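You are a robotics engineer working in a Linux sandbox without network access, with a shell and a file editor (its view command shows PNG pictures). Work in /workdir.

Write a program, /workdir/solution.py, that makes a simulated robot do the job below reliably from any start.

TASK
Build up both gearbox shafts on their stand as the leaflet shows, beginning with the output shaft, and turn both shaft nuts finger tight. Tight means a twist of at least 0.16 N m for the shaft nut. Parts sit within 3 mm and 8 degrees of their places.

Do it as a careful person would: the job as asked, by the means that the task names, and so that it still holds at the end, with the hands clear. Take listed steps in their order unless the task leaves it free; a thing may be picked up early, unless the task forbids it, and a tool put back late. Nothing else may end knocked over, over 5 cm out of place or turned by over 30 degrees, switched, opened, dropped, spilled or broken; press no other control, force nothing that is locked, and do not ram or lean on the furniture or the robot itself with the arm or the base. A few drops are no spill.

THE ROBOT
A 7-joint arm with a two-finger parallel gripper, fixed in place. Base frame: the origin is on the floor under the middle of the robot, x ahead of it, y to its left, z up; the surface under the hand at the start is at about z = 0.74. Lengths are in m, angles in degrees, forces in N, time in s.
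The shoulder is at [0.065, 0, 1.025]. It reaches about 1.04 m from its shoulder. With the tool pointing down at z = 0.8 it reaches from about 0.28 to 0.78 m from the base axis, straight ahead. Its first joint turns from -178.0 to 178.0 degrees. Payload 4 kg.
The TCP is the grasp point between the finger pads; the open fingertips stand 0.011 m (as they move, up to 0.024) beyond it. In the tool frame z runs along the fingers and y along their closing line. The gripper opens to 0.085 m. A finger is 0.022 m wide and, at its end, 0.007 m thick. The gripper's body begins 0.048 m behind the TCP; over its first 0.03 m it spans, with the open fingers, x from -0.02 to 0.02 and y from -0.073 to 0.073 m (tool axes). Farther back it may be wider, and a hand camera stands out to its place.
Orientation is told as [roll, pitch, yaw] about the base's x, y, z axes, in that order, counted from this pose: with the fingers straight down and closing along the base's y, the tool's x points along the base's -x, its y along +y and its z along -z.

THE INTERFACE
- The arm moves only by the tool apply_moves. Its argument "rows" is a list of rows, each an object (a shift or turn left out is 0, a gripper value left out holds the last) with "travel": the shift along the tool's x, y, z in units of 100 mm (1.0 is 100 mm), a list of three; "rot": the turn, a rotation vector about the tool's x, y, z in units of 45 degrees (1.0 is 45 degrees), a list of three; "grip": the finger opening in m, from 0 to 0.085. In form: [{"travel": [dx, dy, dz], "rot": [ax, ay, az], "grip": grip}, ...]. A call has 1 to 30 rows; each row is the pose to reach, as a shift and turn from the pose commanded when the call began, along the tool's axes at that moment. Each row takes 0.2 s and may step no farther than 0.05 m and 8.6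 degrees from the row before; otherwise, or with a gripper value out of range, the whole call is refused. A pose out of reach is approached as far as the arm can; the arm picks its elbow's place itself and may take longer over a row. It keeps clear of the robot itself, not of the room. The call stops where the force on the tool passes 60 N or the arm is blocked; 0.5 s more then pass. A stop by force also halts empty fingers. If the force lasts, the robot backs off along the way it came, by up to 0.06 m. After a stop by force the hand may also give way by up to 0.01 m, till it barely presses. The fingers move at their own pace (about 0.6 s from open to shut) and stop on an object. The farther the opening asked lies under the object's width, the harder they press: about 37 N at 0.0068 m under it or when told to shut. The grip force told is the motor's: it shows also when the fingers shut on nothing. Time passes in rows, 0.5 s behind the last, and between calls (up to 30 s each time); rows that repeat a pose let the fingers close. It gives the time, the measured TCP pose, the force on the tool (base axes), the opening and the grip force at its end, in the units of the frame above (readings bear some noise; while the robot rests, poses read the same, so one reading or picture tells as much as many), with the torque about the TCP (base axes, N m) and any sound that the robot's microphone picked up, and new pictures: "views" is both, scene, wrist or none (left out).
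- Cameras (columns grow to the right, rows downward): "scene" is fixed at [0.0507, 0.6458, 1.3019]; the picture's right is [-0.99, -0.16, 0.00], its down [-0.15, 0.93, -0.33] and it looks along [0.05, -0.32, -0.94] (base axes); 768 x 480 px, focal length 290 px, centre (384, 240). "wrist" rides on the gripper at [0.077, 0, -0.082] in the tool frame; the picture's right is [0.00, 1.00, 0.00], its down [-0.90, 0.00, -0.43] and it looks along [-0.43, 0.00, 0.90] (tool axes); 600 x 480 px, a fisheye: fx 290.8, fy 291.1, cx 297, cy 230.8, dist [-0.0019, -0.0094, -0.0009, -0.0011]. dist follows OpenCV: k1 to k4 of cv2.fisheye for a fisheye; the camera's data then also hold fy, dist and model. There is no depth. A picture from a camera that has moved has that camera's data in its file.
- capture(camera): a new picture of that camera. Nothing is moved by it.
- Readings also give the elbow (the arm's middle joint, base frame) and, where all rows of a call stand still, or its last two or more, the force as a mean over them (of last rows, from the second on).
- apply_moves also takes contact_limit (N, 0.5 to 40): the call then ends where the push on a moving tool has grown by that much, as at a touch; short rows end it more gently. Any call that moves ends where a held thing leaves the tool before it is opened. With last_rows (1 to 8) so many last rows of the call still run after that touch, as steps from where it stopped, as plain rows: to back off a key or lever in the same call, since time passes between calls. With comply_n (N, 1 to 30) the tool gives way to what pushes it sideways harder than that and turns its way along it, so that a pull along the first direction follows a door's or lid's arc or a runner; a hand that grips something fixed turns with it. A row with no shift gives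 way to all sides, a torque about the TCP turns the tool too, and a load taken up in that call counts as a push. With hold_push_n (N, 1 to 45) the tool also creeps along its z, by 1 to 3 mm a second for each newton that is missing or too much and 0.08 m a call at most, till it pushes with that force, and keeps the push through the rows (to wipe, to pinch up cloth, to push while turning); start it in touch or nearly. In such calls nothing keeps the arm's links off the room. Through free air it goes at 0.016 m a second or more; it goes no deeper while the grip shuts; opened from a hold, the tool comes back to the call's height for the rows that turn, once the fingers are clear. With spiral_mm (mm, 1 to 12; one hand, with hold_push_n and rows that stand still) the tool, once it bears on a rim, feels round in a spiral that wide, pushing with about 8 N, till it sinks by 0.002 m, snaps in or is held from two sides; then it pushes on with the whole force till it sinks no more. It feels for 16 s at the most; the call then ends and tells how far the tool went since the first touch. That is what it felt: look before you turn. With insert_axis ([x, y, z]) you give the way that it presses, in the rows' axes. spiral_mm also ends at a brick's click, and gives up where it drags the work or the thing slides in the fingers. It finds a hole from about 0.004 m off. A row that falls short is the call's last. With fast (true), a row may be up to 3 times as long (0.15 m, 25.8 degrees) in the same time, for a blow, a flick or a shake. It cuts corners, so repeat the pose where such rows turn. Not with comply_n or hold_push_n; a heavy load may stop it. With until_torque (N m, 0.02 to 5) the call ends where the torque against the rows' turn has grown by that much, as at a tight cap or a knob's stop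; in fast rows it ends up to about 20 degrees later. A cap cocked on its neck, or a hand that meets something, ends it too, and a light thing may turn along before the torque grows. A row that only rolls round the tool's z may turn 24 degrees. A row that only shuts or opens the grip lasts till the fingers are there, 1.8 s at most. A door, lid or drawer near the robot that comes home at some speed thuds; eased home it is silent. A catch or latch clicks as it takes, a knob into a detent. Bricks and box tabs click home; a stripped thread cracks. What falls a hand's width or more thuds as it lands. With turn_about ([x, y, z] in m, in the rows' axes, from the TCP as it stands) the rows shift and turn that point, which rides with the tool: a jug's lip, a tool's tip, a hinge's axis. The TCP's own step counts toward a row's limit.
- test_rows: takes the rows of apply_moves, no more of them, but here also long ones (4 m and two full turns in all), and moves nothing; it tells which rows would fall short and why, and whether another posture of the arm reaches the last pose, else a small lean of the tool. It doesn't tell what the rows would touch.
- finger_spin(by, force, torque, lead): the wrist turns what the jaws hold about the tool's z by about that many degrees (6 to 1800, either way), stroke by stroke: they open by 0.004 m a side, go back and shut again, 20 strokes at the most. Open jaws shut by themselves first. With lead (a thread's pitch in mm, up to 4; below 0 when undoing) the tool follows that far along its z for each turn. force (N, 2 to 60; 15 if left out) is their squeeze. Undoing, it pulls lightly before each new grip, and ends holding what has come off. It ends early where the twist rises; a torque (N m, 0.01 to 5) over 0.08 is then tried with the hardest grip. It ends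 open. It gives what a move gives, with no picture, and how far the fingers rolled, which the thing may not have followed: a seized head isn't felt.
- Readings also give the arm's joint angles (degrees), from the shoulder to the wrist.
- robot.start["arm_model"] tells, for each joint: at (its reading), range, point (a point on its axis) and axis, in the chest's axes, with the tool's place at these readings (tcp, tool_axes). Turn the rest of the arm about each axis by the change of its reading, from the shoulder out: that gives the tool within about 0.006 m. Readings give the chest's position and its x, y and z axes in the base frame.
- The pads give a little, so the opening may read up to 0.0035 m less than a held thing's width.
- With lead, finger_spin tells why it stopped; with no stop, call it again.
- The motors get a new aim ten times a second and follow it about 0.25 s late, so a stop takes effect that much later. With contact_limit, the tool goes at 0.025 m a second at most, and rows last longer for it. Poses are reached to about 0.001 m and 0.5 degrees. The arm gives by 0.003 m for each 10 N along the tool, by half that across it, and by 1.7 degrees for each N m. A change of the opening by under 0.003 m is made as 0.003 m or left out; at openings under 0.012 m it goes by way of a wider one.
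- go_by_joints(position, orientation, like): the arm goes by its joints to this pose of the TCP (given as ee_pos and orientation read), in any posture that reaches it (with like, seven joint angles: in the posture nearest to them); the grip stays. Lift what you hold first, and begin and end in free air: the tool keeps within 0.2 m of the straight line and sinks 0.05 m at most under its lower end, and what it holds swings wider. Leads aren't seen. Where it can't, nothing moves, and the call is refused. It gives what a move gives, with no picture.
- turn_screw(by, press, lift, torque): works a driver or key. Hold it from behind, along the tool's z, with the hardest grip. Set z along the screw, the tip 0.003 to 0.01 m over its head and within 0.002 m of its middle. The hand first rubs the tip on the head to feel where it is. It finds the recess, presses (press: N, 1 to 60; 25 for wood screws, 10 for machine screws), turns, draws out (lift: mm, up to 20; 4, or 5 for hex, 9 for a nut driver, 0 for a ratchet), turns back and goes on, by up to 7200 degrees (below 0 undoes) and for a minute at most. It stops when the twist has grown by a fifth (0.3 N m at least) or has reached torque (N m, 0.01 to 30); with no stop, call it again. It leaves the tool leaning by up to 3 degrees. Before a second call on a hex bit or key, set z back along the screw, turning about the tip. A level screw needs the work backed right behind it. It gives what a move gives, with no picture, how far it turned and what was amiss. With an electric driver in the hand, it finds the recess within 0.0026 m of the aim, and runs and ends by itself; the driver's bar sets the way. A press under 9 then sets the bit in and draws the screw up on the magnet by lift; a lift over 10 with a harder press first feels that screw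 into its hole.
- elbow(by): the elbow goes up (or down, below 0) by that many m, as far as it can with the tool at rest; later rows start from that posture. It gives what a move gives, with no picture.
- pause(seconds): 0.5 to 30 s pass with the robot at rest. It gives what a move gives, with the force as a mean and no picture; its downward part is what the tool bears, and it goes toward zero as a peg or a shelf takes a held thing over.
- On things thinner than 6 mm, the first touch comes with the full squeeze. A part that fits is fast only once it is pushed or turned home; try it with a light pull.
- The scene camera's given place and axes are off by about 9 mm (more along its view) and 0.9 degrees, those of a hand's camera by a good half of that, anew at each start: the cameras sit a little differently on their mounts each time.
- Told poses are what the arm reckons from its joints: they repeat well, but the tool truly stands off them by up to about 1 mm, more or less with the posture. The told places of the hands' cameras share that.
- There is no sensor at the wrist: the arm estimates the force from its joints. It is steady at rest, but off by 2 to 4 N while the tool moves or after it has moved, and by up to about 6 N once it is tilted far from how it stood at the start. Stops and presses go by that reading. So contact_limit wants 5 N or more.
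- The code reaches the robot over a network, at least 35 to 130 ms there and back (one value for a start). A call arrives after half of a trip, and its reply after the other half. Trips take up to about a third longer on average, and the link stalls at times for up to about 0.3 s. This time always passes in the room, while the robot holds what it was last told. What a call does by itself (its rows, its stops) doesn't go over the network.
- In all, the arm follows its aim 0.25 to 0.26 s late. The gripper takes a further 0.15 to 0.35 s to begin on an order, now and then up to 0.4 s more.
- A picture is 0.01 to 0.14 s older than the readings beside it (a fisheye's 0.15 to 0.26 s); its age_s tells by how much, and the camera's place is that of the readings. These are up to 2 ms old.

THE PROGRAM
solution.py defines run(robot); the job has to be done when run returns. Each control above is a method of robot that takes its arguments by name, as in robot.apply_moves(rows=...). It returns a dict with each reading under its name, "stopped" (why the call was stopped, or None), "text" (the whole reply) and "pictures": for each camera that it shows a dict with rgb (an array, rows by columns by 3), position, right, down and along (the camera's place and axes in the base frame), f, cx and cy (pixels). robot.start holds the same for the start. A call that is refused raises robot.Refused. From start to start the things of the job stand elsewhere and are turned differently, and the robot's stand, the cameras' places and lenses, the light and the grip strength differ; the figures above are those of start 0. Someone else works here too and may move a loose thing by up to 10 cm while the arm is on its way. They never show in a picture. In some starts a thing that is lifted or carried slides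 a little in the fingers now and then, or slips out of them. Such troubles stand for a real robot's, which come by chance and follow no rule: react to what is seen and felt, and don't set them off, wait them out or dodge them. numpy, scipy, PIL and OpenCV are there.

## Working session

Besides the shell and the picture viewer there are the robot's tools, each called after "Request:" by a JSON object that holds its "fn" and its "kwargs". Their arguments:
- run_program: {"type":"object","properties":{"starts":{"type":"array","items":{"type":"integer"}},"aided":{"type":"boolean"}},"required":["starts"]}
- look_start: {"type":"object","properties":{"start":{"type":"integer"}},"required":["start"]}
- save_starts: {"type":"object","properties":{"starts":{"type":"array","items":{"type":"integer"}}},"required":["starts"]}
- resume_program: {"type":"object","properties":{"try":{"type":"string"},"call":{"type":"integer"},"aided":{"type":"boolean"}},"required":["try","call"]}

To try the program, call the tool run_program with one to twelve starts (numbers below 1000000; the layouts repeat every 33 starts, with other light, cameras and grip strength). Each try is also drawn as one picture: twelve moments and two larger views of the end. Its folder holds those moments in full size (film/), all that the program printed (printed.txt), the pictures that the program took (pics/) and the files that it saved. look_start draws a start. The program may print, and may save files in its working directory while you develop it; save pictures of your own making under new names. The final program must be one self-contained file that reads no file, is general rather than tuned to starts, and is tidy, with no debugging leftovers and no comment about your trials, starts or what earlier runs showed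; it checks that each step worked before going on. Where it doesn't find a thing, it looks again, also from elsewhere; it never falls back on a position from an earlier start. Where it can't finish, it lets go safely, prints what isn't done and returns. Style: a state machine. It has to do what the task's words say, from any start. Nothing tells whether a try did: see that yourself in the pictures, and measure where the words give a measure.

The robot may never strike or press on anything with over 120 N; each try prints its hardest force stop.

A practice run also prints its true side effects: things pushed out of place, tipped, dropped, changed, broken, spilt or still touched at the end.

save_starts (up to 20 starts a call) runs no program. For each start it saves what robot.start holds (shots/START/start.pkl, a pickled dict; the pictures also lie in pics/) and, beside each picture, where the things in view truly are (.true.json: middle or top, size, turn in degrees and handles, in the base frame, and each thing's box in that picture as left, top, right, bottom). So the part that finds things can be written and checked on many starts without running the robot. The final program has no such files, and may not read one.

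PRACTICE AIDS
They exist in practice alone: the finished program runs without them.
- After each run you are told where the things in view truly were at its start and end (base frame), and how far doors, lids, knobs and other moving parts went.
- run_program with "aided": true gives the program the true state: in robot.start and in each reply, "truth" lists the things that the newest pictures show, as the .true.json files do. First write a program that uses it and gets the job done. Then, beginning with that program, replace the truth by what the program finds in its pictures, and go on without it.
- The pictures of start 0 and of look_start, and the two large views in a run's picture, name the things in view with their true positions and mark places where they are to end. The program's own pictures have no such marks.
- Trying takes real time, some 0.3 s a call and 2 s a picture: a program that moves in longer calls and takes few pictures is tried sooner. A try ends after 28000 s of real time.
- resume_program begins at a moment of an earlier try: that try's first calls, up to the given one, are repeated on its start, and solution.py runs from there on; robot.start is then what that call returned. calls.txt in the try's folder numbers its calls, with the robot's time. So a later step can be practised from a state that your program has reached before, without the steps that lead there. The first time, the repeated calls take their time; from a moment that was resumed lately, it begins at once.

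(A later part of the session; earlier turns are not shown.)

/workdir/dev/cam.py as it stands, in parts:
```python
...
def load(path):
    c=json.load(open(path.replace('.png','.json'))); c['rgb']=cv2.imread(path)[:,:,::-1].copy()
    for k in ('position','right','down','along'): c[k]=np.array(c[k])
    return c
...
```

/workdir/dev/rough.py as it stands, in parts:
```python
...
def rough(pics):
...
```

View /workdir/pics/m.png

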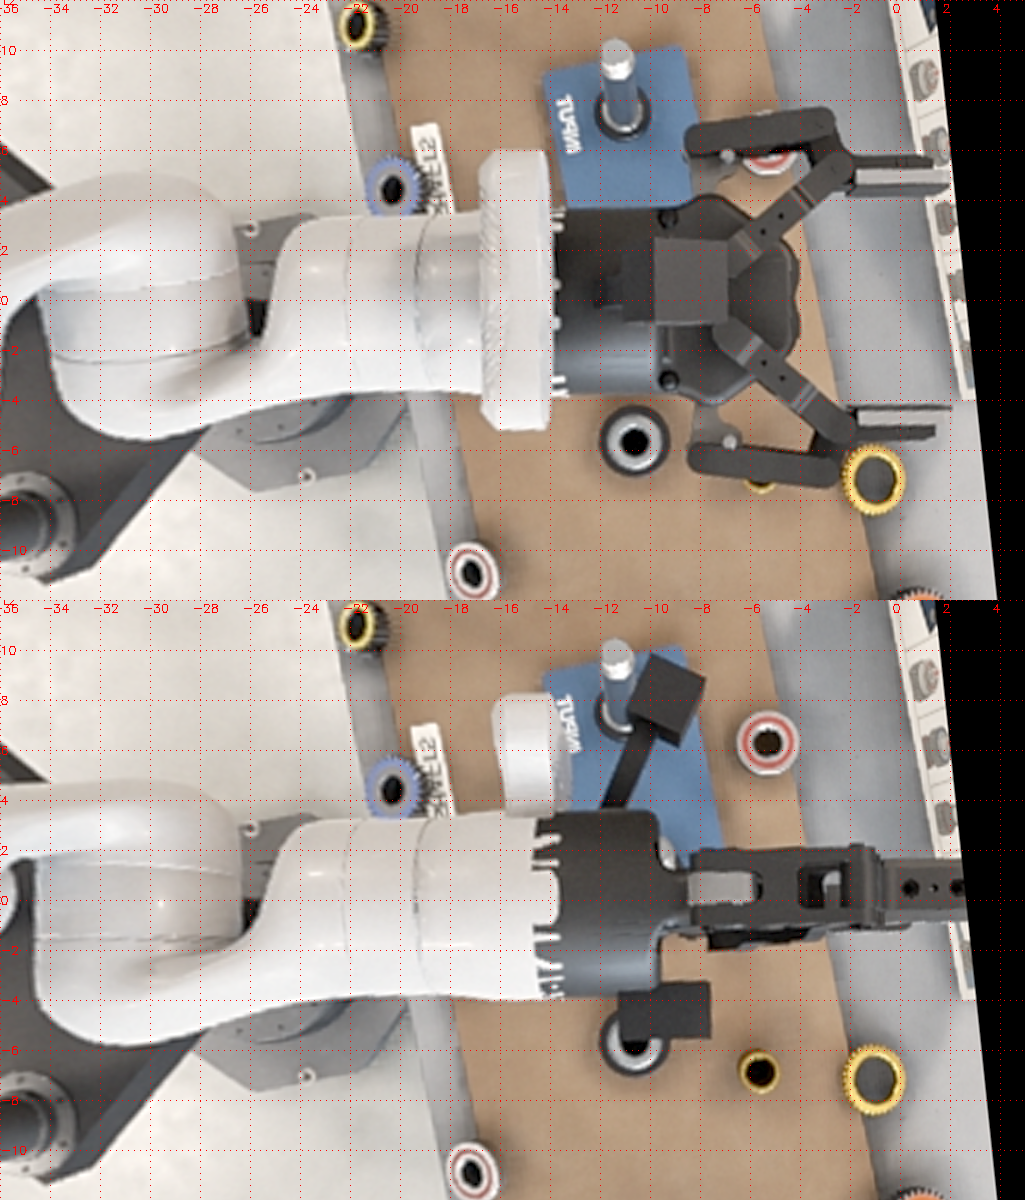

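```bash
mkdir -p /workdir/src /workdir/data; cd /workdir; cat > src/20_geometry.py <<'E'


# ---------------------------------------------------------------- geometry

UP = np.array([0.0, 0.0, 1.0])
TOOL_DOWN = np.diag([-1.0, 1.0, -1.0])


def unit(vector):
    return vector / (np.linalg.norm(vector, axis=-1, keepdims=True) + 1e-12)


def turn(axis, degrees):
    return Rotation.from_rotvec(unit(np.asarray(axis, float)) * degrees, degrees=True).as_matrix()


def angle_between(a, b):
    return np.degrees(np.arccos(np.clip(unit(a) @ unit(b), -1, 1)))


def swing(a, b):
    """The shortest rotation that takes direction a to direction b."""
    axis = np.cross(a, b)
    if np.linalg.norm(axis) < 1e-9:
        axis = np.cross(a, [1.0, 0.1, 0.0])
    return turn(axis, angle_between(a, b))


def wrap(degrees):
    return (degrees + 180) % 360 - 180


def bearing_of(vector):
    return np.degrees(np.arctan2(vector[1], vector[0]))


class Pose:
    """A place and three axes (the columns of rot)."""

    def __init__(self, pos=(0, 0, 0), rot=np.eye(3)):
        self.pos = np.array(pos, float)
        self.rot = np.array(rot, float)

    @property
    def axis(self):
        return self.rot[:, 2]

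    def __matmul__(self, other):
        return Pose(self.pos + self.rot @ other.pos, self.rot @ other.rot)

    def inverse(self):
        return Pose(-self.pos @ self.rot, self.rot.T)

    def to_world(self, points):
        return np.asarray(points) @ self.rot.T + self.pos

    def to_local(self, points):
        return (np.asarray(points) - self.pos) @ self.rot

    def shifted(self, shift):
        return Pose(self.pos + shift, self.rot)

    def nudged(self, step):
        """Shifted by step[:3] (m) and turned by step[3:] (rad), both along its own axes."""
        return self @ Pose(step[:3], cv2.Rodrigues(np.asarray(step[3:], float))[0])

    def gap_to(self, other):
        """Distance (m) and angle (degrees) to another pose."""
        cosine = (np.trace(self.rot.T @ other.rot) - 1) / 2
        return np.linalg.norm(other.pos - self.pos), np.degrees(np.arccos(np.clip(cosine, -1, 1)))
E
cat > src/50_arm.py <<'E'


# ---------------------------------------------------------------- the arm

SHOULDER = np.array([0.06, 0.0, 1.025])
UPPER_ARM, FOREARM, WRIST_TO_TCP = 0.421, 0.314, 0.31
CAMERA_ON_TOOL = np.array([0.077, 0.0, -0.082])
TRAVEL_Z = TABLE_Z + 0.235


def tool_pose(pos, direction, roll):
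    """The tool at pos, pointing along direction; at roll 0 its camera faces the robot."""
    yaw = bearing_of(pos - SHOULDER) + 180 + roll
    return Pose(pos, swing(-UP, direction) @ turn(UP, yaw) @ TOOL_DOWN)


def roll_of(pose):
    upright = swing(pose.axis, -UP) @ pose.rot
    return wrap(bearing_of(upright[:, 0]) - bearing_of(pose.pos - SHOULDER))


def posture(pose):
    """Shoulder-to-wrist distance and the joint angles that reach a pose with the elbow up."""
    wrist = pose.pos - WRIST_TO_TCP * pose.axis - SHOULDER
    span = np.linalg.norm(wrist)
    out = unit(wrist * [1, 1, 0])
    side = np.array([-out[1], out[0], 0.0])
    elbow = np.arccos(np.clip((span**2 - UPPER_ARM**2 - FOREARM**2) / (2 * UPPER_ARM * FOREARM), -1, 1))
    lift = np.arccos(wrist[2] / span) - np.arctan2(FOREARM * np.sin(elbow), UPPER_ARM + FOREARM * np.cos(elbow))
    forearm = out * np.sin(lift + elbow) + UP * np.cos(lift + elbow)
    hinge = unit(np.cross(forearm, pose.axis))
    twist = np.arctan2(np.cross(hinge, side) @ forearm, hinge @ side)
    bend = np.arccos(np.clip(forearm @ pose.axis, -1, 1))
    roll = np.arctan2(hinge @ pose.rot[:, 0], -hinge @ pose.rot[:, 1])
    return span, np.degrees([np.arctan2(out[1], out[0]), lift, 0, elbow, twist, bend, roll])


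def in_reach(pose):
    span, joints = posture(pose)
    return 0.262 < span < 0.722 and joints[5] < 108 and abs(joints[4]) < 150 and abs(joints[6]) < 155


def blend(start, goal, share):
    """A pose between two others, turning the way round that the wrist allows."""
    pos = start.pos + (goal.pos - start.pos) * share
    direction = unit(start.axis + (goal.axis - start.axis) * share)
    first, last = roll_of(start), roll_of(goal)
    if abs(wrap(last - first)) < 30:
        last = first + wrap(last - first)
    return tool_pose(pos, direction, first + (last - first) * share)


class Arm:
    """The robot's controls in terms of poses in the base frame."""

    def __init__(self, robot):
        self.robot = robot
        self.note(robot.start)

    def note(self, reply):
        self.reply = reply
        rot = Rotation.from_euler("xyz", reply["orientation"], degrees=True).as_matrix()
        self.pose = Pose(reply["ee_pos"], rot @ TOOL_DOWN)
        self.opening = reply["grip_width"]
        self.joints = np.array(reply["joint angles"])
        return reply

    def move(self, *goals, step=0.04, grip=None, **options):
        """Goes through the goals in rows of at most step; tells whether it got to the last."""
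        path, last = [], self.pose
        for goal in goals:
            count = max(1, int(np.ceil(last.gap_to(goal)[0] / step)))
            while True:
                leg = [blend(last, goal, i / count) for i in range(count + 1)]
                if max(a.gap_to(b)[1] for a, b in zip(leg, leg[1:])) < 7.5:
                    break
                count += 1 + count // 8
            path += leg[1:]
            last = goal
        origin = self.pose
        for first in range(0, len(path), 30):
            rows = []
            for pose in path[first:first + 30]:
                change = origin.inverse() @ pose
                rot = Rotation.from_matrix(change.rot).as_rotvec(degrees=True)
                rows.append({"travel": (change.pos * 10).tolist(), "rot": (rot / 45).tolist()})
                if grip is not None:
                    rows[-1]["grip"] = float(grip)
            self.note(self.robot.apply_moves(rows=rows, **options))
            origin = path[first + len(rows) - 1]
            distance, angle = self.pose.gap_to(origin)
            if self.reply["stopped"] or distance > 0.01 or angle > 3:
                return False
        return True

    def grip(self, opening):
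        opening = float(np.clip(opening, 0, MAX_OPENING))
        self.note(self.robot.apply_moves(rows=[{"grip": opening}] * 2))

    def go_by_joints(self, pose):
        """Goes to a pose in free air, with the elbow up."""
        angles = Rotation.from_matrix(pose.rot @ TOOL_DOWN).as_euler("xyz", degrees=True)
        try:
            self.note(self.robot.go_by_joints(position=pose.pos.tolist(), orientation=angles.tolist(),
                                              like=posture(pose)[1].tolist()))
        except self.robot.Refused:
            return False
        return self.pose.gap_to(pose)[0] < 0.01
E
cat > dev/head.py <<'E'
import cv2, json, pickle
import numpy as np
from scipy.spatial.transform import Rotation
TABLE_Z=0.74; MAX_OPENING=0.085
E
cat > dev/t2.py <<'E'

def vantage(target, eye, camera_side, slant=14):
    for pull in np.arange(0, 0.4, 0.01):
        place = eye - unit((eye - SHOULDER) * [1, 1, 0]) * pull
        sight = unit(target - place)
        y = unit(np.cross(sight, camera_side))
        rot = np.stack([np.cross(y, sight), y, sight], 1) @ turn([0, 1, 0], slant)
        pose = Pose(place - rot @ CAMERA_ON_TOOL, rot)
        if in_reach(pose): return pose
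def run(robot):
    key=tuple(robot.start['ee_pos'])
    x,y,yaw=min(ROUGH,key=lambda r:np.linalg.norm(np.array(r[0])-key))[1]
    st=Pose([x,y,0.752],turn(UP,yaw)); a=Arm(robot)
    a.move(a.pose.shifted([0,0,max(0,1.08-a.pose.pos[2])]))
    p=tool_pose(SHOULDER+unit((st.pos-SHOULDER)*[1,1,0])*0.42+[0,0,0.055],-UP,0)
    print(a.go_by_joints(p),a.joints,a.reply['time_s'])
    plan=[((0,0,0.09),(0.06,0,0.32),(1,0,0),14),((0,0,0.09),(-0.06,0,0.32),(-1,0,0),14)]
    plan+=[((u*1.1,v*1.3,0),(u,v,0.33),(0,1,0),14) for u,v in [(-.3,-.1),(-.3,.07),(0,.07),(.3,.07),(.3,-.1),(0,-.12)]]
    out=[]
    for t,e,s,sl in plan:
        p=vantage(st.to_world(t),st.to_world(e),st.rot@s,sl)
        if p is None: print('no pose');continue
        ok=a.move(p); robot.pause(seconds=0.5)
        d=robot.capture(camera='wrist'); out.append(d['pictures']['wrist'])
        print(ok,np.round(p.pos,3),a.joints,np.round(posture(p)[1]),np.round(a.pose.gap_to(p),4))
    pickle.dump(out,open('survey.pkl','wb'))
E
python3 - <<'E' > dev/rough_tab.py
import json,pickle
r=json.load(open('/workdir/dev/rough.json'))
print('ROUGH=',[(pickle.load(open(f'/workdir/shots/{s}/start.pkl','rb'))['ee_pos'],[round(x,3) for x in r[str(s)]]) for s in range(33)])
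E
cat dev/head.py src/20_geometry.py src/50_arm.py dev/rough_tab.py dev/t2.py > solution.py
```

```text
(no output)
```

Request:
{"fn": "run_program", "kwargs": {"starts": [0,6], "aided": true}}

```text
start 0: the program ran to its end; ended at 43 s after 26 calls; force stops 0; side effects: none; picture: runs/009_start0/film.png
truly, at the start (base frame, m): ball bearing middle [0.198, 0.357, 0.759], turned -15.0 degrees; needle bush middle [0.115, 0.451, 0.77], turned 41.0 degrees; green ringed gear middle [0.287, 0.596, 0.77], turned -44.0 degrees; baulk ring middle [0.05, 0.674, 0.756], turned 73.0 degrees; synchro hub middle [0.122, 0.615, 0.764], turned 20.0 degrees; baulk ring middle [0.091, 0.518, 0.756], turned -58.0 degrees; needle bush middle [0.191, 0.673, 0.77], turned -49.0 degrees; orange ringed gear middle [0.167, 0.758, 0.77], turned -149.0 degrees; ball bearing middle [0.204, 0.476, 0.759], turned -27.0 degrees; ball bearing middle [0.371, 0.241, 0.759], turned 41.0 degrees; yellow ringed pinion middle [0.483, 0.118, 0.761], turned -41.0 degrees; spacer sleeve middle [0.39, 0.123, 0.756], turned 87.0 degrees; red ringed pinion middle [0.473, 0.486, 0.761], turned 154.0 degrees; spacer sleeve middle [0.298, 0.284, 0.76], turned 99.0 degrees; blue ringed pinion middle [0.634, 0.149, 0.761], turned -155.0 degrees; ball bearing middle [0.586, 0.271, 0.759], turned 72.0 degrees
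truly, at the end (base frame, m): ball bearing middle [0.198, 0.357, 0.759], turned -15.0 degrees; needle bush middle [0.115, 0.451, 0.77], turned 41.0 degrees; green ringed gear middle [0.287, 0.596, 0.77], turned -44.0 degrees; baulk ring middle [0.05, 0.674, 0.756], turned 73.0 degrees; synchro hub middle [0.122, 0.615, 0.764], turned 20.0 degrees; baulk ring middle [0.091, 0.518, 0.756], turned -58.0 degrees; needle bush middle [0.191, 0.673, 0.77], turned -49.0 degrees; orange ringed gear middle [0.167, 0.758, 0.77], turned -149.0 degrees; ball bearing middle [0.204, 0.476, 0.759], turned -27.0 degrees; ball bearing middle [0.371, 0.241, 0.759], turned 41.0 degrees; yellow ringed pinion middle [0.483, 0.118, 0.761], turned -41.0 degrees; spacer sleeve middle [0.39, 0.123, 0.756], turned 87.0 degrees; red ringed pinion middle [0.473, 0.486, 0.761], turned 154.0 degrees; spacer sleeve middle [0.298, 0.284, 0.76], turned 99.0 degrees; blue ringed pinion middle [0.634, 0.149, 0.761], turned -155.0 degrees; ball bearing middle [0.586, 0.271, 0.759], turned 72.0 degrees
True [51.7 15.1 -0.9 82.5  0.2 82.7  0.3] 6.7
True [0.367 0.432 0.991] [ 63.6  32.7  16.6  72.7  -9.7  75.7 -91.2] [ 54.  32.   0.  72.  -1.  75. -98.] [0.0007 0.255 ]
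True [0.393 0.408 0.991] [ 37.5  34.2 -24.5  72.6  14.6  76.2  74.3] [51. 32.  0. 73.  1. 75. 85.] [0.001  0.1275]
True [0.045 0.517 0.99 ] [ 86.9  24.5  -9.5  86.8   8.3  59.4 -53.4] [ 94.  24.   0.  87.   4.  59. -49.] [0.002  0.2237]
True [0.172 0.65  0.981] [ 80.   39.1  -6.1  65.4  12.4  59.1 -43.9] [ 83.  39.   0.  66.   8.  59. -41.] [0.0007 0.1634]
True [0.395 0.435 0.981] [ 49.3  24.4  -6.4  90.8   7.2  47.5 -12.4] [ 54.  24.   0.  91.   3.  47. -10.] [0.0016 0.327 ]
True [0.617 0.221 0.981] [15.1 30.4 -7.5 81.   1.  50.9 25. ] [20. 30.  0. 81. -4. 51. 29.] [0.0007 0.4149]
True [0.488 0.088 0.99 ] [  5.5  14.2  -6.6 102.2   1.5  53.6  34.1] [ 11.  14.   0. 102.  -1.  54.  36.] [0.002  0.4008]
True [0.251 0.287 0.99 ] [ 35.1   4.8 -24.3 113.7   4.9  54.4 -16. ] [ 58.   4.   0. 114.   2.  54. -13.] [0.0016 0.3267]

start 6: the program ran to its end; ended at 43 s after 26 calls; force stops 0; side effects: none; picture: runs/009_start6/film.png
truly, at the start (base frame, m): ball bearing middle [0.516, 0.414, 0.759], turned 34.0 degrees; needle bush middle [0.325, 0.256, 0.77], turned 63.0 degrees; green ringed gear middle [0.361, 0.535, 0.77], turned 27.0 degrees; baulk ring middle [0.104, 0.544, 0.756], turned 145.0 degrees; synchro hub middle [0.263, 0.469, 0.764], turned 141.0 degrees; baulk ring middle [0.212, 0.361, 0.756], turned -119.0 degrees; needle bush middle [0.376, 0.67, 0.755], turned -58.0 degrees; orange ringed gear middle [0.232, 0.678, 0.77], turned -6.0 degrees; ball bearing middle [0.463, 0.479, 0.759], turned -169.0 degrees; ball bearing middle [0.66, -0.005, 0.759], turned -60.0 degrees; yellow ringed pinion middle [0.742, 0.015, 0.757], turned 42.0 degrees; spacer sleeve middle [0.291, 0.209, 0.76], turned -63.0 degrees; red ringed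 pinion middle [0.679, 0.158, 0.761], turned -124.0 degrees; spacer sleeve middle [0.77, 0.142, 0.756], turned 150.0 degrees; blue ringed pinion middle [0.369, 0.121, 0.761], turned -178.0 degrees; ball bearing middle [0.576, 0.078, 0.759], turned -48.0 degrees
truly, at the end (base frame, m): ball bearing middle [0.516, 0.414, 0.759], turned 34.0 degrees; needle bush middle [0.325, 0.256, 0.77], turned 63.0 degrees; green ringed gear middle [0.361, 0.535, 0.77], turned 27.0 degrees; baulk ring middle [0.104, 0.544, 0.756], turned 145.0 degrees; synchro hub middle [0.263, 0.469, 0.764], turned 141.0 degrees; baulk ring middle [0.212, 0.361, 0.756], turned -119.0 degrees; needle bush middle [0.376, 0.67, 0.755], turned -58.0 degrees; orange ringed gear middle [0.232, 0.678, 0.77], turned -6.0 degrees; ball bearing middle [0.463, 0.479, 0.759], turned -169.0 degrees; ball bearing middle [0.66, -0.005, 0.759], turned -60.0 degrees; yellow ringed pinion middle [0.742, 0.015, 0.757], turned 42.0 degrees; spacer sleeve middle [0.291, 0.209, 0.76], turned -63.0 degrees; red ringed pinion middle [0.679, 0.158, 0.761], turned -124.0 degrees; spacer sleeve middle [0.77, 0.142, 0.756], turned 150.0 degrees; blue ringed pinion middle [0.369, 0.121, 0.761], turned -178.0 degrees; ball bearing middle [0.576, 0.078, 0.759], turned -48.0 degrees
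True [39.6 14.9 -0.2 82.9 -0.1 82.2  0.4] 9.2
True [0.429 0.334 0.991] [ 51.6  28.4  16.   79.8  -8.4  73.1 -87.1] [ 42.  28.   0.  80.  -1.  72. -94.] [0.0003 0.2534]
True [0.451 0.306 0.991] [ 22.4  30.3 -26.   79.6  13.9  73.1  78.8] [38. 28.  0. 80.  1. 72. 89.] [0.0011 0.3089]
True [0.121 0.462 0.99 ] [ 73.2  18.9 -14.8  96.    9.7  56.6 -54.1] [ 84.  18.   0.  97.   3.  55. -48.] [0.0019 0.3562]
True [0.267 0.577 0.981] [ 67.8  32.8  -9.   77.2  13.9  53.7 -44.1] [ 73.  32.   0.  78.   8.  53. -40.] [0.0015 0.08  ]
True [0.457 0.333 0.981] [ 32.5  20.8 -10.7  96.7   6.7  45.5  -7.6] [40. 20.  0. 97.  1. 45. -3.] [0.0009 0.2864]
True [0.647 0.09  0.981] [ -0.8  30.1 -10.4  82.2   0.5  50.2  31. ] [ 6. 30.  0. 82. -6. 51. 36.] [0.0016 0.3509]
True [ 0.501 -0.024  0.99 ] [-11.8  14.8  -9.  101.3   0.8  53.9  41.3] [ -5.  15.   0. 102.  -3.  54.  44.] [0.0018 0.3447]
True [0.294 0.206 0.99 ] [ 14.1  -0.2 -27.3 118.4   0.5  54.1  -3.7] [ 42.  -1.   0. 119.   1.  54.  -4.] [0.0008 0.1245]
```

```bash
cd /workdir; ls -l --time-style=full-iso runs/009_start*/{solution.py,survey.pkl,film.png}; sed -i 's/^        print(ok,.*/        if not ok: print("short",a.joints)/; s/print(a.go_by_joints(p),.*/assert a.go_by_joints(p)/' dev/t2.py; cat dev/head.py src/20_geometry.py src/50_arm.py dev/rough_tab.py dev/t2.py > solution.py
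```

```text
-rw-r--r-- 1 agent agent 1360891 1970-01-01 00:00:00.000000000 +0000 runs/009_start0/film.png
-rw-r--r-- 1 agent agent    9722 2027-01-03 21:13:05.869577173 +0000 runs/009_start0/solution.py
-rw-r--r-- 1 agent agent 6915852 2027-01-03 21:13:29.354694061 +0000 runs/009_start0/survey.pkl
-rw-r--r-- 1 agent agent 1533728 1970-01-01 00:00:00.000000000 +0000 runs/009_start6/film.png
-rw-r--r-- 1 agent agent    9722 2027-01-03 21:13:06.045593519 +0000 runs/009_start6/solution.py
-rw-r--r-- 1 agent agent 6915852 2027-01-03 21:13:29.461678458 +0000 runs/009_start6/survey.pkl
```

Request:
{"fn": "run_program", "kwargs": {"starts": [1,4,9,13,17,21,30,31], "aided": true}}

```text
start 1: the program ran to its end; ended at 42 s after 26 calls; force stops 0; side effects: none; picture: runs/010_start1/film.png
truly, at the start (base frame, m): ball bearing middle [0.333, 0.41, 0.759], turned 121.0 degrees; needle bush middle [0.181, 0.377, 0.755], turned -49.0 degrees; green ringed gear middle [0.497, 0.521, 0.77], turned -48.0 degrees; baulk ring middle [0.193, 0.516, 0.756], turned -51.0 degrees; synchro hub middle [0.256, 0.452, 0.764], turned 28.0 degrees; baulk ring middle [0.253, 0.591, 0.756], turned 118.0 degrees; needle bush middle [0.097, 0.561, 0.755], turned -142.0 degrees; orange ringed gear middle [0.435, 0.653, 0.764], turned -89.0 degrees; ball bearing middle [0.632, 0.402, 0.755], turned 69.0 degrees; ball bearing middle [0.673, -0.03, 0.759], turned 28.0 degrees; yellow ringed pinion middle [0.626, -0.088, 0.761], turned -138.0 degrees; spacer sleeve middle [0.469, 0.118, 0.76], turned 172.0 degrees; red ringed pinion middle [0.733, 0.212, 0.761], turned -18.0 degrees; spacer sleeve middle [0.602, 0.024, 0.76], turned 97.0 degrees; blue ringed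 pinion middle [0.515, 0.047, 0.761], turned -156.0 degrees; ball bearing middle [0.424, 0.225, 0.759], turned -44.0 degrees
truly, at the end (base frame, m): ball bearing middle [0.333, 0.41, 0.759], turned 121.0 degrees; needle bush middle [0.181, 0.377, 0.755], turned -49.0 degrees; green ringed gear middle [0.497, 0.521, 0.77], turned -48.0 degrees; baulk ring middle [0.193, 0.516, 0.756], turned -51.0 degrees; synchro hub middle [0.256, 0.452, 0.764], turned 28.0 degrees; baulk ring middle [0.253, 0.591, 0.756], turned 118.0 degrees; needle bush middle [0.097, 0.561, 0.755], turned -142.0 degrees; orange ringed gear middle [0.435, 0.653, 0.764], turned -89.0 degrees; ball bearing middle [0.632, 0.402, 0.755], turned 69.0 degrees; ball bearing middle [0.673, -0.03, 0.759], turned 28.0 degrees; yellow ringed pinion middle [0.626, -0.088, 0.761], turned -138.0 degrees; spacer sleeve middle [0.469, 0.118, 0.76], turned 172.0 degrees; red ringed pinion middle [0.733, 0.212, 0.761], turned -18.0 degrees; spacer sleeve middle [0.602, 0.024, 0.76], turned 97.0 degrees; blue ringed pinion middle [0.515, 0.047, 0.761], turned -156.0 degrees; ball bearing middle [0.424, 0.225, 0.759], turned -44.0 degrees

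start 4: the program ran to its end; ended at 39 s after 26 calls; force stops 0; side effects: none; picture: runs/010_start4/film.png
truly, at the start (base frame, m): ball bearing middle [0.164, 0.493, 0.758], turned -29.0 degrees; needle bush middle [0.379, 0.616, 0.77], turned 20.0 degrees; green ringed gear middle [0.332, 0.373, 0.77], turned -154.0 degrees; baulk ring middle [0.139, 0.64, 0.756], turned 47.0 degrees; synchro hub middle [0.333, 0.525, 0.764], turned 128.0 degrees; baulk ring middle [0.434, 0.7, 0.752], turned -154.0 degrees; needle bush middle [0.174, 0.729, 0.756], turned -141.0 degrees; orange ringed gear middle [0.358, 0.803, 0.763], turned -92.0 degrees; ball bearing middle [0.592, 0.453, 0.759], turned 144.0 degrees; ball bearing middle [0.729, 0.174, 0.759], turned 117.0 degrees; yellow ringed pinion middle [0.454, 0.131, 0.758], turned -141.0 degrees; spacer sleeve middle [0.823, 0.113, 0.756], turned -156.0 degrees; red ringed pinion middle [0.54, 0.025, 0.759], turned 67.0 degrees; spacer sleeve middle [0.678, 0.309, 0.76], turned -110.0 degrees; blue ringed pinion middle [0.367, 0.241, 0.759], turned 102.0 degrees; ball bearing middle [0.68, 0.003, 0.758], turned 162.0 degrees
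truly, at the end (base frame, m): ball bearing middle [0.164, 0.493, 0.758], turned -29.0 degrees; needle bush middle [0.379, 0.616, 0.77], turned 20.0 degrees; green ringed gear middle [0.332, 0.373, 0.77], turned -154.0 degrees; baulk ring middle [0.139, 0.64, 0.756], turned 47.0 degrees; synchro hub middle [0.333, 0.525, 0.764], turned 128.0 degrees; baulk ring middle [0.434, 0.7, 0.752], turned -154.0 degrees; needle bush middle [0.174, 0.729, 0.756], turned -141.0 degrees; orange ringed gear middle [0.358, 0.803, 0.763], turned -92.0 degrees; ball bearing middle [0.592, 0.453, 0.759], turned 144.0 degrees; ball bearing middle [0.729, 0.174, 0.759], turned 117.0 degrees; yellow ringed pinion middle [0.454, 0.131, 0.758], turned -141.0 degrees; spacer sleeve middle [0.823, 0.113, 0.756], turned -156.0 degrees; red ringed pinion middle [0.54, 0.025, 0.759], turned 67.0 degrees; spacer sleeve middle [0.678, 0.309, 0.76], turned -110.0 degrees; blue ringed pinion middle [0.367, 0.241, 0.759], turned 102.0 degrees; ball bearing middle [0.68, 0.003, 0.758], turned 162.0 degrees

start 9: the program ran to its end; ended at 41 s after 26 calls; force stops 0; side effects: none; picture: runs/010_start9/film.png
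truly, at the start (base frame, m): ball bearing middle [0.421, 0.21, 0.757], turned -2.0 degrees; needle bush middle [0.137, 0.449, 0.77], turned -9.0 degrees; green ringed gear middle [0.378, 0.629, 0.77], turned -72.0 degrees; baulk ring middle [0.07, 0.589, 0.756], turned 156.0 degrees; synchro hub middle [0.232, 0.459, 0.764], turned 57.0 degrees; baulk ring middle [0.13, 0.654, 0.756], turned 177.0 degrees; needle bush middle [0.33, 0.748, 0.755], turned -38.0 degrees; orange ringed gear middle [0.163, 0.752, 0.764], turned 130.0 degrees; ball bearing middle [0.162, 0.553, 0.759], turned -50.0 degrees; ball bearing middle [0.353, 0.369, 0.759], turned -94.0 degrees; yellow ringed pinion middle [0.741, 0.214, 0.761], turned -25.0 degrees; spacer sleeve middle [0.529, 0.216, 0.76], turned -48.0 degrees; red ringed pinion middle [0.645, 0.326, 0.761], turned -47.0 degrees; spacer sleeve middle [0.696, 0.433, 0.754], turned -146.0 degrees; blue ringed pinion middle [0.711, 0.123, 0.761], turned 166.0 degrees; ball bearing middle [0.862, 0.26, 0.759], turned 160.0 degrees
truly, at the end (base frame, m): ball bearing middle [0.421, 0.21, 0.757], turned -2.0 degrees; needle bush middle [0.137, 0.449, 0.77], turned -9.0 degrees; green ringed gear middle [0.378, 0.629, 0.77], turned -72.0 degrees; baulk ring middle [0.07, 0.589, 0.756], turned 156.0 degrees; synchro hub middle [0.232, 0.459, 0.764], turned 57.0 degrees; baulk ring middle [0.13, 0.654, 0.756], turned 177.0 degrees; needle bush middle [0.33, 0.748, 0.755], turned -38.0 degrees; orange ringed gear middle [0.163, 0.752, 0.764], turned 130.0 degrees; ball bearing middle [0.162, 0.553, 0.759], turned -50.0 degrees; ball bearing middle [0.353, 0.369, 0.759], turned -94.0 degrees; yellow ringed pinion middle [0.741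, 0.214, 0.761], turned -25.0 degrees; spacer sleeve middle [0.529, 0.216, 0.76], turned -48.0 degrees; red ringed pinion middle [0.645, 0.326, 0.761], turned -47.0 degrees; spacer sleeve middle [0.696, 0.433, 0.754], turned -146.0 degrees; blue ringed pinion middle [0.711, 0.123, 0.761], turned 166.0 degrees; ball bearing middle [0.862, 0.26, 0.759], turned 160.0 degrees

start 13: the program ran to its end; ended at 43 s after 26 calls; force stops 0; side effects: none; picture: runs/010_start13/film.png
truly, at the start (base frame, m): ball bearing middle [0.451, 0.148, 0.759], turned 44.0 degrees; needle bush middle [0.416, 0.326, 0.77], turned 102.0 degrees; green ringed gear middle [0.681, 0.382, 0.77], turned 17.0 degrees; baulk ring middle [0.453, 0.634, 0.755], turned 72.0 degrees; synchro hub middle [0.494, 0.516, 0.764], turned 30.0 degrees; baulk ring middle [0.416, 0.396, 0.756], turned -11.0 degrees; needle bush middle [0.741, 0.251, 0.756], turned -97.0 degrees; orange ringed gear middle [0.682, 0.604, 0.77], turned -127.0 degrees; ball bearing middle [0.569, 0.396, 0.759], turned 129.0 degrees; ball bearing middle [0.357, -0.061, 0.758], turned -33.0 degrees; yellow ringed pinion middle [0.661, -0.237, 0.757], turned -169.0 degrees; spacer sleeve middle [0.405, -0.218, 0.756], turned 127.0 degrees; red ringed pinion middle [0.672, 0.117, 0.761], turned -95.0 degrees; spacer sleeve middle [0.644, -0.041, 0.76], turned 135.0 degrees; blue ringed pinion middle [0.361, 0.091, 0.758], turned 90.0 degrees; ball bearing middle [0.474, -0.079, 0.759], turned 137.0 degrees
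truly, at the end (base frame, m): ball bearing middle [0.451, 0.148, 0.759], turned 44.0 degrees; needle bush middle [0.416, 0.326, 0.77], turned 102.0 degrees; green ringed gear middle [0.681, 0.382, 0.77], turned 17.0 degrees; baulk ring middle [0.453, 0.634, 0.755], turned 72.0 degrees; synchro hub middle [0.494, 0.516, 0.764], turned 30.0 degrees; baulk ring middle [0.416, 0.396, 0.756], turned -11.0 degrees; needle bush middle [0.741, 0.251, 0.756], turned -97.0 degrees; orange ringed gear middle [0.682, 0.604, 0.77], turned -127.0 degrees; ball bearing middle [0.569, 0.396, 0.759], turned 129.0 degrees; ball bearing middle [0.357, -0.061, 0.758], turned -33.0 degrees; yellow ringed pinion middle [0.661, -0.237, 0.757], turned -169.0 degrees; spacer sleeve middle [0.405, -0.218, 0.756], turned 127.0 degrees; red ringed pinion middle [0.672, 0.117, 0.761], turned -95.0 degrees; spacer sleeve middle [0.644, -0.041, 0.76], turned 135.0 degrees; blue ringed pinion middle [0.361, 0.091, 0.758], turned 90.0 degrees; ball bearing middle [0.474, -0.079, 0.759], turned 137.0 degrees

start 17: the program ran to its end; ended at 41 s after 26 calls; force stops 0; side effects: none; picture: runs/010_start17/film.png
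truly, at the start (base frame, m): ball bearing middle [0.25, 0.483, 0.759], turned 172.0 degrees; needle bush middle [0.504, 0.578, 0.77], turned -51.0 degrees; green ringed gear middle [0.276, 0.666, 0.77], turned -149.0 degrees; baulk ring middle [0.123, 0.674, 0.756], turned 73.0 degrees; synchro hub middle [0.323, 0.577, 0.764], turned -46.0 degrees; baulk ring middle [0.16, 0.548, 0.756], turned -96.0 degrees; needle bush middle [0.386, 0.806, 0.755], turned 129.0 degrees; orange ringed gear middle [0.223, 0.815, 0.765], turned -58.0 degrees; ball bearing middle [0.288, 0.353, 0.757], turned 174.0 degrees; ball bearing middle [0.566, 0.225, 0.759], turned -97.0 degrees; yellow ringed pinion middle [0.442, 0.163, 0.756], turned 54.0 degrees; spacer sleeve middle [0.403, 0.253, 0.76], turned -15.0 degrees; red ringed pinion middle [0.562, 0.502, 0.761], turned 49.0 degrees; spacer sleeve middle [0.471, 0.284, 0.76], turned -146.0 degrees; blue ringed pinion middle [0.637, 0.171, 0.761], turned 143.0 degrees; ball bearing middle [0.606, 0.352, 0.759], turned 106.0 degrees
truly, at the end (base frame, m): ball bearing middle [0.25, 0.483, 0.759], turned 172.0 degrees; needle bush middle [0.504, 0.578, 0.77], turned -51.0 degrees; green ringed gear middle [0.276, 0.666, 0.77], turned -149.0 degrees; baulk ring middle [0.123, 0.674, 0.756], turned 73.0 degrees; synchro hub middle [0.323, 0.577, 0.764], turned -46.0 degrees; baulk ring middle [0.16, 0.548, 0.756], turned -96.0 degrees; needle bush middle [0.386, 0.806, 0.755], turned 129.0 degrees; orange ringed gear middle [0.223, 0.815, 0.765], turned -58.0 degrees; ball bearing middle [0.288, 0.353, 0.757], turned 174.0 degrees; ball bearing middle [0.566, 0.225, 0.759], turned -97.0 degrees; yellow ringed pinion middle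 [0.442, 0.163, 0.756], turned 54.0 degrees; spacer sleeve middle [0.403, 0.253, 0.76], turned -15.0 degrees; red ringed pinion middle [0.562, 0.502, 0.761], turned 49.0 degrees; spacer sleeve middle [0.471, 0.284, 0.76], turned -146.0 degrees; blue ringed pinion middle [0.637, 0.171, 0.761], turned 143.0 degrees; ball bearing middle [0.606, 0.352, 0.759], turned 106.0 degrees

start 21: the program ran to its end; ended at 40 s after 26 calls; force stops 0; side effects: none; picture: runs/010_start21/film.png
truly, at the start (base frame, m): ball bearing middle [0.32, 0.242, 0.758], turned 133.0 degrees; needle bush middle [0.263, 0.336, 0.77], turned 26.0 degrees; green ringed gear middle [0.168, 0.834, 0.764], turned 120.0 degrees; baulk ring middle [0.221, 0.564, 0.756], turned -134.0 degrees; synchro hub middle [-0.005, 0.527, 0.759], turned -129.0 degrees; baulk ring middle [0.19, 0.445, 0.756], turned 132.0 degrees; needle bush middle [0.045, 0.676, 0.77], turned 10.0 degrees; orange ringed gear middle [0.247, 0.72, 0.77], turned 67.0 degrees; ball bearing middle [0.481, 0.554, 0.755], turned -11.0 degrees; ball bearing middle [0.641, 0.387, 0.759], turned -87.0 degrees; yellow ringed pinion middle [0.782, 0.266, 0.759], turned 49.0 degrees; spacer sleeve middle [0.477, 0.223, 0.76], turned 27.0 degrees; red ringed pinion middle [0.553, 0.48, 0.758], turned -63.0 degrees; spacer sleeve middle [0.742, 0.308, 0.756], turned -62.0 degrees; blue ringed pinion middle [0.418, 0.273, 0.761], turned -142.0 degrees; ball bearing middle [0.528, 0.037, 0.755], turned 132.0 degrees
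truly, at the end (base frame, m): ball bearing middle [0.32, 0.242, 0.758], turned 133.0 degrees; needle bush middle [0.263, 0.336, 0.77], turned 26.0 degrees; green ringed gear middle [0.168, 0.834, 0.764], turned 120.0 degrees; baulk ring middle [0.221, 0.564, 0.756], turned -134.0 degrees; synchro hub middle [-0.005, 0.527, 0.759], turned -129.0 degrees; baulk ring middle [0.19, 0.445, 0.756], turned 132.0 degrees; needle bush middle [0.045, 0.676, 0.77], turned 10.0 degrees; orange ringed gear middle [0.247, 0.72, 0.77], turned 67.0 degrees; ball bearing middle [0.481, 0.554, 0.755], turned -11.0 degrees; ball bearing middle [0.641, 0.387, 0.759], turned -87.0 degrees; yellow ringed pinion middle [0.782, 0.266, 0.759], turned 49.0 degrees; spacer sleeve middle [0.477, 0.223, 0.76], turned 27.0 degrees; red ringed pinion middle [0.553, 0.48, 0.758], turned -63.0 degrees; spacer sleeve middle [0.742, 0.308, 0.756], turned -62.0 degrees; blue ringed pinion middle [0.418, 0.273, 0.761], turned -142.0 degrees; ball bearing middle [0.528, 0.037, 0.755], turned 132.0 degrees

start 30: the program ran to its end; ended at 39 s after 26 calls; force stops 0; side effects: none; picture: runs/010_start30/film.png
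truly, at the start (base frame, m): ball bearing middle [0.111, 0.514, 0.757], turned -174.0 degrees; needle bush middle [0.026, 0.667, 0.755], turned 42.0 degrees; green ringed gear middle [0.443, 0.646, 0.767], turned 39.0 degrees; baulk ring middle [0.252, 0.387, 0.756], turned -9.0 degrees; synchro hub middle [0.264, 0.668, 0.764], turned -142.0 degrees; baulk ring middle [0.139, 0.695, 0.756], turned -86.0 degrees; needle bush middle [0.336, 0.711, 0.77], turned 15.0 degrees; orange ringed gear middle [0.275, 0.843, 0.763], turned -176.0 degrees; ball bearing middle [0.188, 0.606, 0.759], turned 178.0 degrees; ball bearing middle [0.398, 0.164, 0.756], turned -53.0 degrees; yellow ringed pinion middle [0.653, 0.07, 0.761], turned 129.0 degrees; spacer sleeve middle [0.487, 0.074, 0.76], turned -56.0 degrees; red ringed pinion middle [0.596, 0.194, 0.761], turned -43.0 degrees; spacer sleeve middle [0.748, 0.179, 0.76], turned -85.0 degrees; blue ringed pinion middle [0.319, 0.26, 0.758], turned 34.0 degrees; ball bearing middle [0.688, 0.281, 0.759], turned -117.0 degrees
truly, at the end (base frame, m): ball bearing middle [0.111, 0.514, 0.757], turned -174.0 degrees; needle bush middle [0.026, 0.667, 0.755], turned 42.0 degrees; green ringed gear middle [0.443, 0.646, 0.767], turned 39.0 degrees; baulk ring middle [0.252, 0.387, 0.756], turned -9.0 degrees; synchro hub middle [0.264, 0.668, 0.764], turned -142.0 degrees; baulk ring middle [0.139, 0.695, 0.756], turned -86.0 degrees; needle bush middle [0.336, 0.711, 0.77], turned 15.0 degrees; orange ringed gear middle [0.275, 0.843, 0.763], turned -176.0 degrees; ball bearing middle [0.188, 0.606, 0.759], turned 178.0 degrees; ball bearing middle [0.398, 0.164, 0.756], turned -53.0 degrees; yellow ringed pinion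 middle [0.653, 0.07, 0.761], turned 129.0 degrees; spacer sleeve middle [0.487, 0.074, 0.76], turned -56.0 degrees; red ringed pinion middle [0.596, 0.194, 0.761], turned -43.0 degrees; spacer sleeve middle [0.748, 0.179, 0.76], turned -85.0 degrees; blue ringed pinion middle [0.319, 0.26, 0.758], turned 34.0 degrees; ball bearing middle [0.688, 0.281, 0.759], turned -117.0 degrees

start 31: the program ran to its end; ended at 40 s after 26 calls; force stops 0; side effects: none; picture: runs/010_start31/film.png
truly, at the start (base frame, m): ball bearing middle [0.4, 0.524, 0.756], turned 53.0 degrees; needle bush middle [0.424, 0.449, 0.77], turned 112.0 degrees; green ringed gear middle [0.682, 0.331, 0.77], turned -85.0 degrees; baulk ring middle [0.438, 0.21, 0.756], turned -169.0 degrees; synchro hub middle [0.733, 0.554, 0.76], turned -54.0 degrees; baulk ring middle [0.506, 0.485, 0.756], turned -53.0 degrees; needle bush middle [0.514, 0.137, 0.77], turned 45.0 degrees; orange ringed gear middle [0.681, 0.434, 0.77], turned 13.0 degrees; ball bearing middle [0.586, 0.322, 0.759], turned -85.0 degrees; ball bearing middle [0.735, -0.036, 0.759], turned 173.0 degrees; yellow ringed pinion middle [0.729, -0.124, 0.761], turned 14.0 degrees; spacer sleeve middle [0.472, -0.29, 0.757], turned -15.0 degrees; red ringed pinion middle [0.449, -0.011, 0.759], turned 3.0 degrees; spacer sleeve middle [0.806, -0.222, 0.755], turned 17.0 degrees; blue ringed pinion middle [0.616, -0.277, 0.761], turned -167.0 degrees; ball bearing middle [0.749, 0.172, 0.759], turned -103.0 degrees
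truly, at the end (base frame, m): ball bearing middle [0.4, 0.524, 0.756], turned 53.0 degrees; needle bush middle [0.424, 0.449, 0.77], turned 112.0 degrees; green ringed gear middle [0.682, 0.331, 0.77], turned -85.0 degrees; baulk ring middle [0.438, 0.21, 0.756], turned -169.0 degrees; synchro hub middle [0.733, 0.554, 0.76], turned -54.0 degrees; baulk ring middle [0.506, 0.485, 0.756], turned -53.0 degrees; needle bush middle [0.514, 0.137, 0.77], turned 45.0 degrees; orange ringed gear middle [0.681, 0.434, 0.77], turned 13.0 degrees; ball bearing middle [0.586, 0.322, 0.759], turned -85.0 degrees; ball bearing middle [0.735, -0.036, 0.759], turned 173.0 degrees; yellow ringed pinion middle [0.729, -0.124, 0.761], turned 14.0 degrees; spacer sleeve middle [0.472, -0.29, 0.757], turned -15.0 degrees; red ringed pinion middle [0.449, -0.011, 0.759], turned 3.0 degrees; spacer sleeve middle [0.806, -0.222, 0.755], turned 17.0 degrees; blue ringed pinion middle [0.616, -0.277, 0.761], turned -167.0 degrees; ball bearing middle [0.749, 0.172, 0.759], turned -103.0 degrees
```

```bash
cd /workdir; stat -c '%y %n' runs/010_start*/{solution.py,survey.pkl} | sort | cut -c12-19,36- | tr '\n' ' '; for d in runs/009_* runs/010_*; do cp $d/survey.pkl data/survey_${d##*start}.pkl; done
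python3 - <<'E'
import pickle,cv2,numpy as np
ims=[]
for s,k in [(0,0),(1,2),(4,5),(9,4),(13,4),(17,3),(21,5),(30,6),(31,6)]:
    ims.append(pickle.load(open(f'/workdir/data/survey_{s}.pkl','rb'))[k]['rgb'])
cv2.imwrite('/workdir/pics/m.png',np.vstack([np.hstack(ims[i:i+3]) for i in (0,3,6)])[:,:,::-1])
E
```

```text
21:13:53 runs/010_start17/solution.py 21:13:53 runs/010_start21/solution.py 21:13:53 runs/010_start13/solution.py 21:13:53 runs/010_start9/solution.py 21:14:04 runs/010_start30/solution.py 21:14:05 runs/010_start1/solution.py 21:14:05 runs/010_start4/solution.py 21:14:06 runs/010_start31/solution.py 21:14:16 runs/010_start21/survey.pkl 21:14:17 runs/010_start9/survey.pkl 21:14:17 runs/010_start17/survey.pkl 21:14:18 runs/010_start13/survey.pkl 21:14:27 runs/010_start30/survey.pkl 21:14:28 runs/010_start4/survey.pkl 21:14:29 runs/010_start31/survey.pkl 21:14:29 runs/010_start1/survey.pkl 
```

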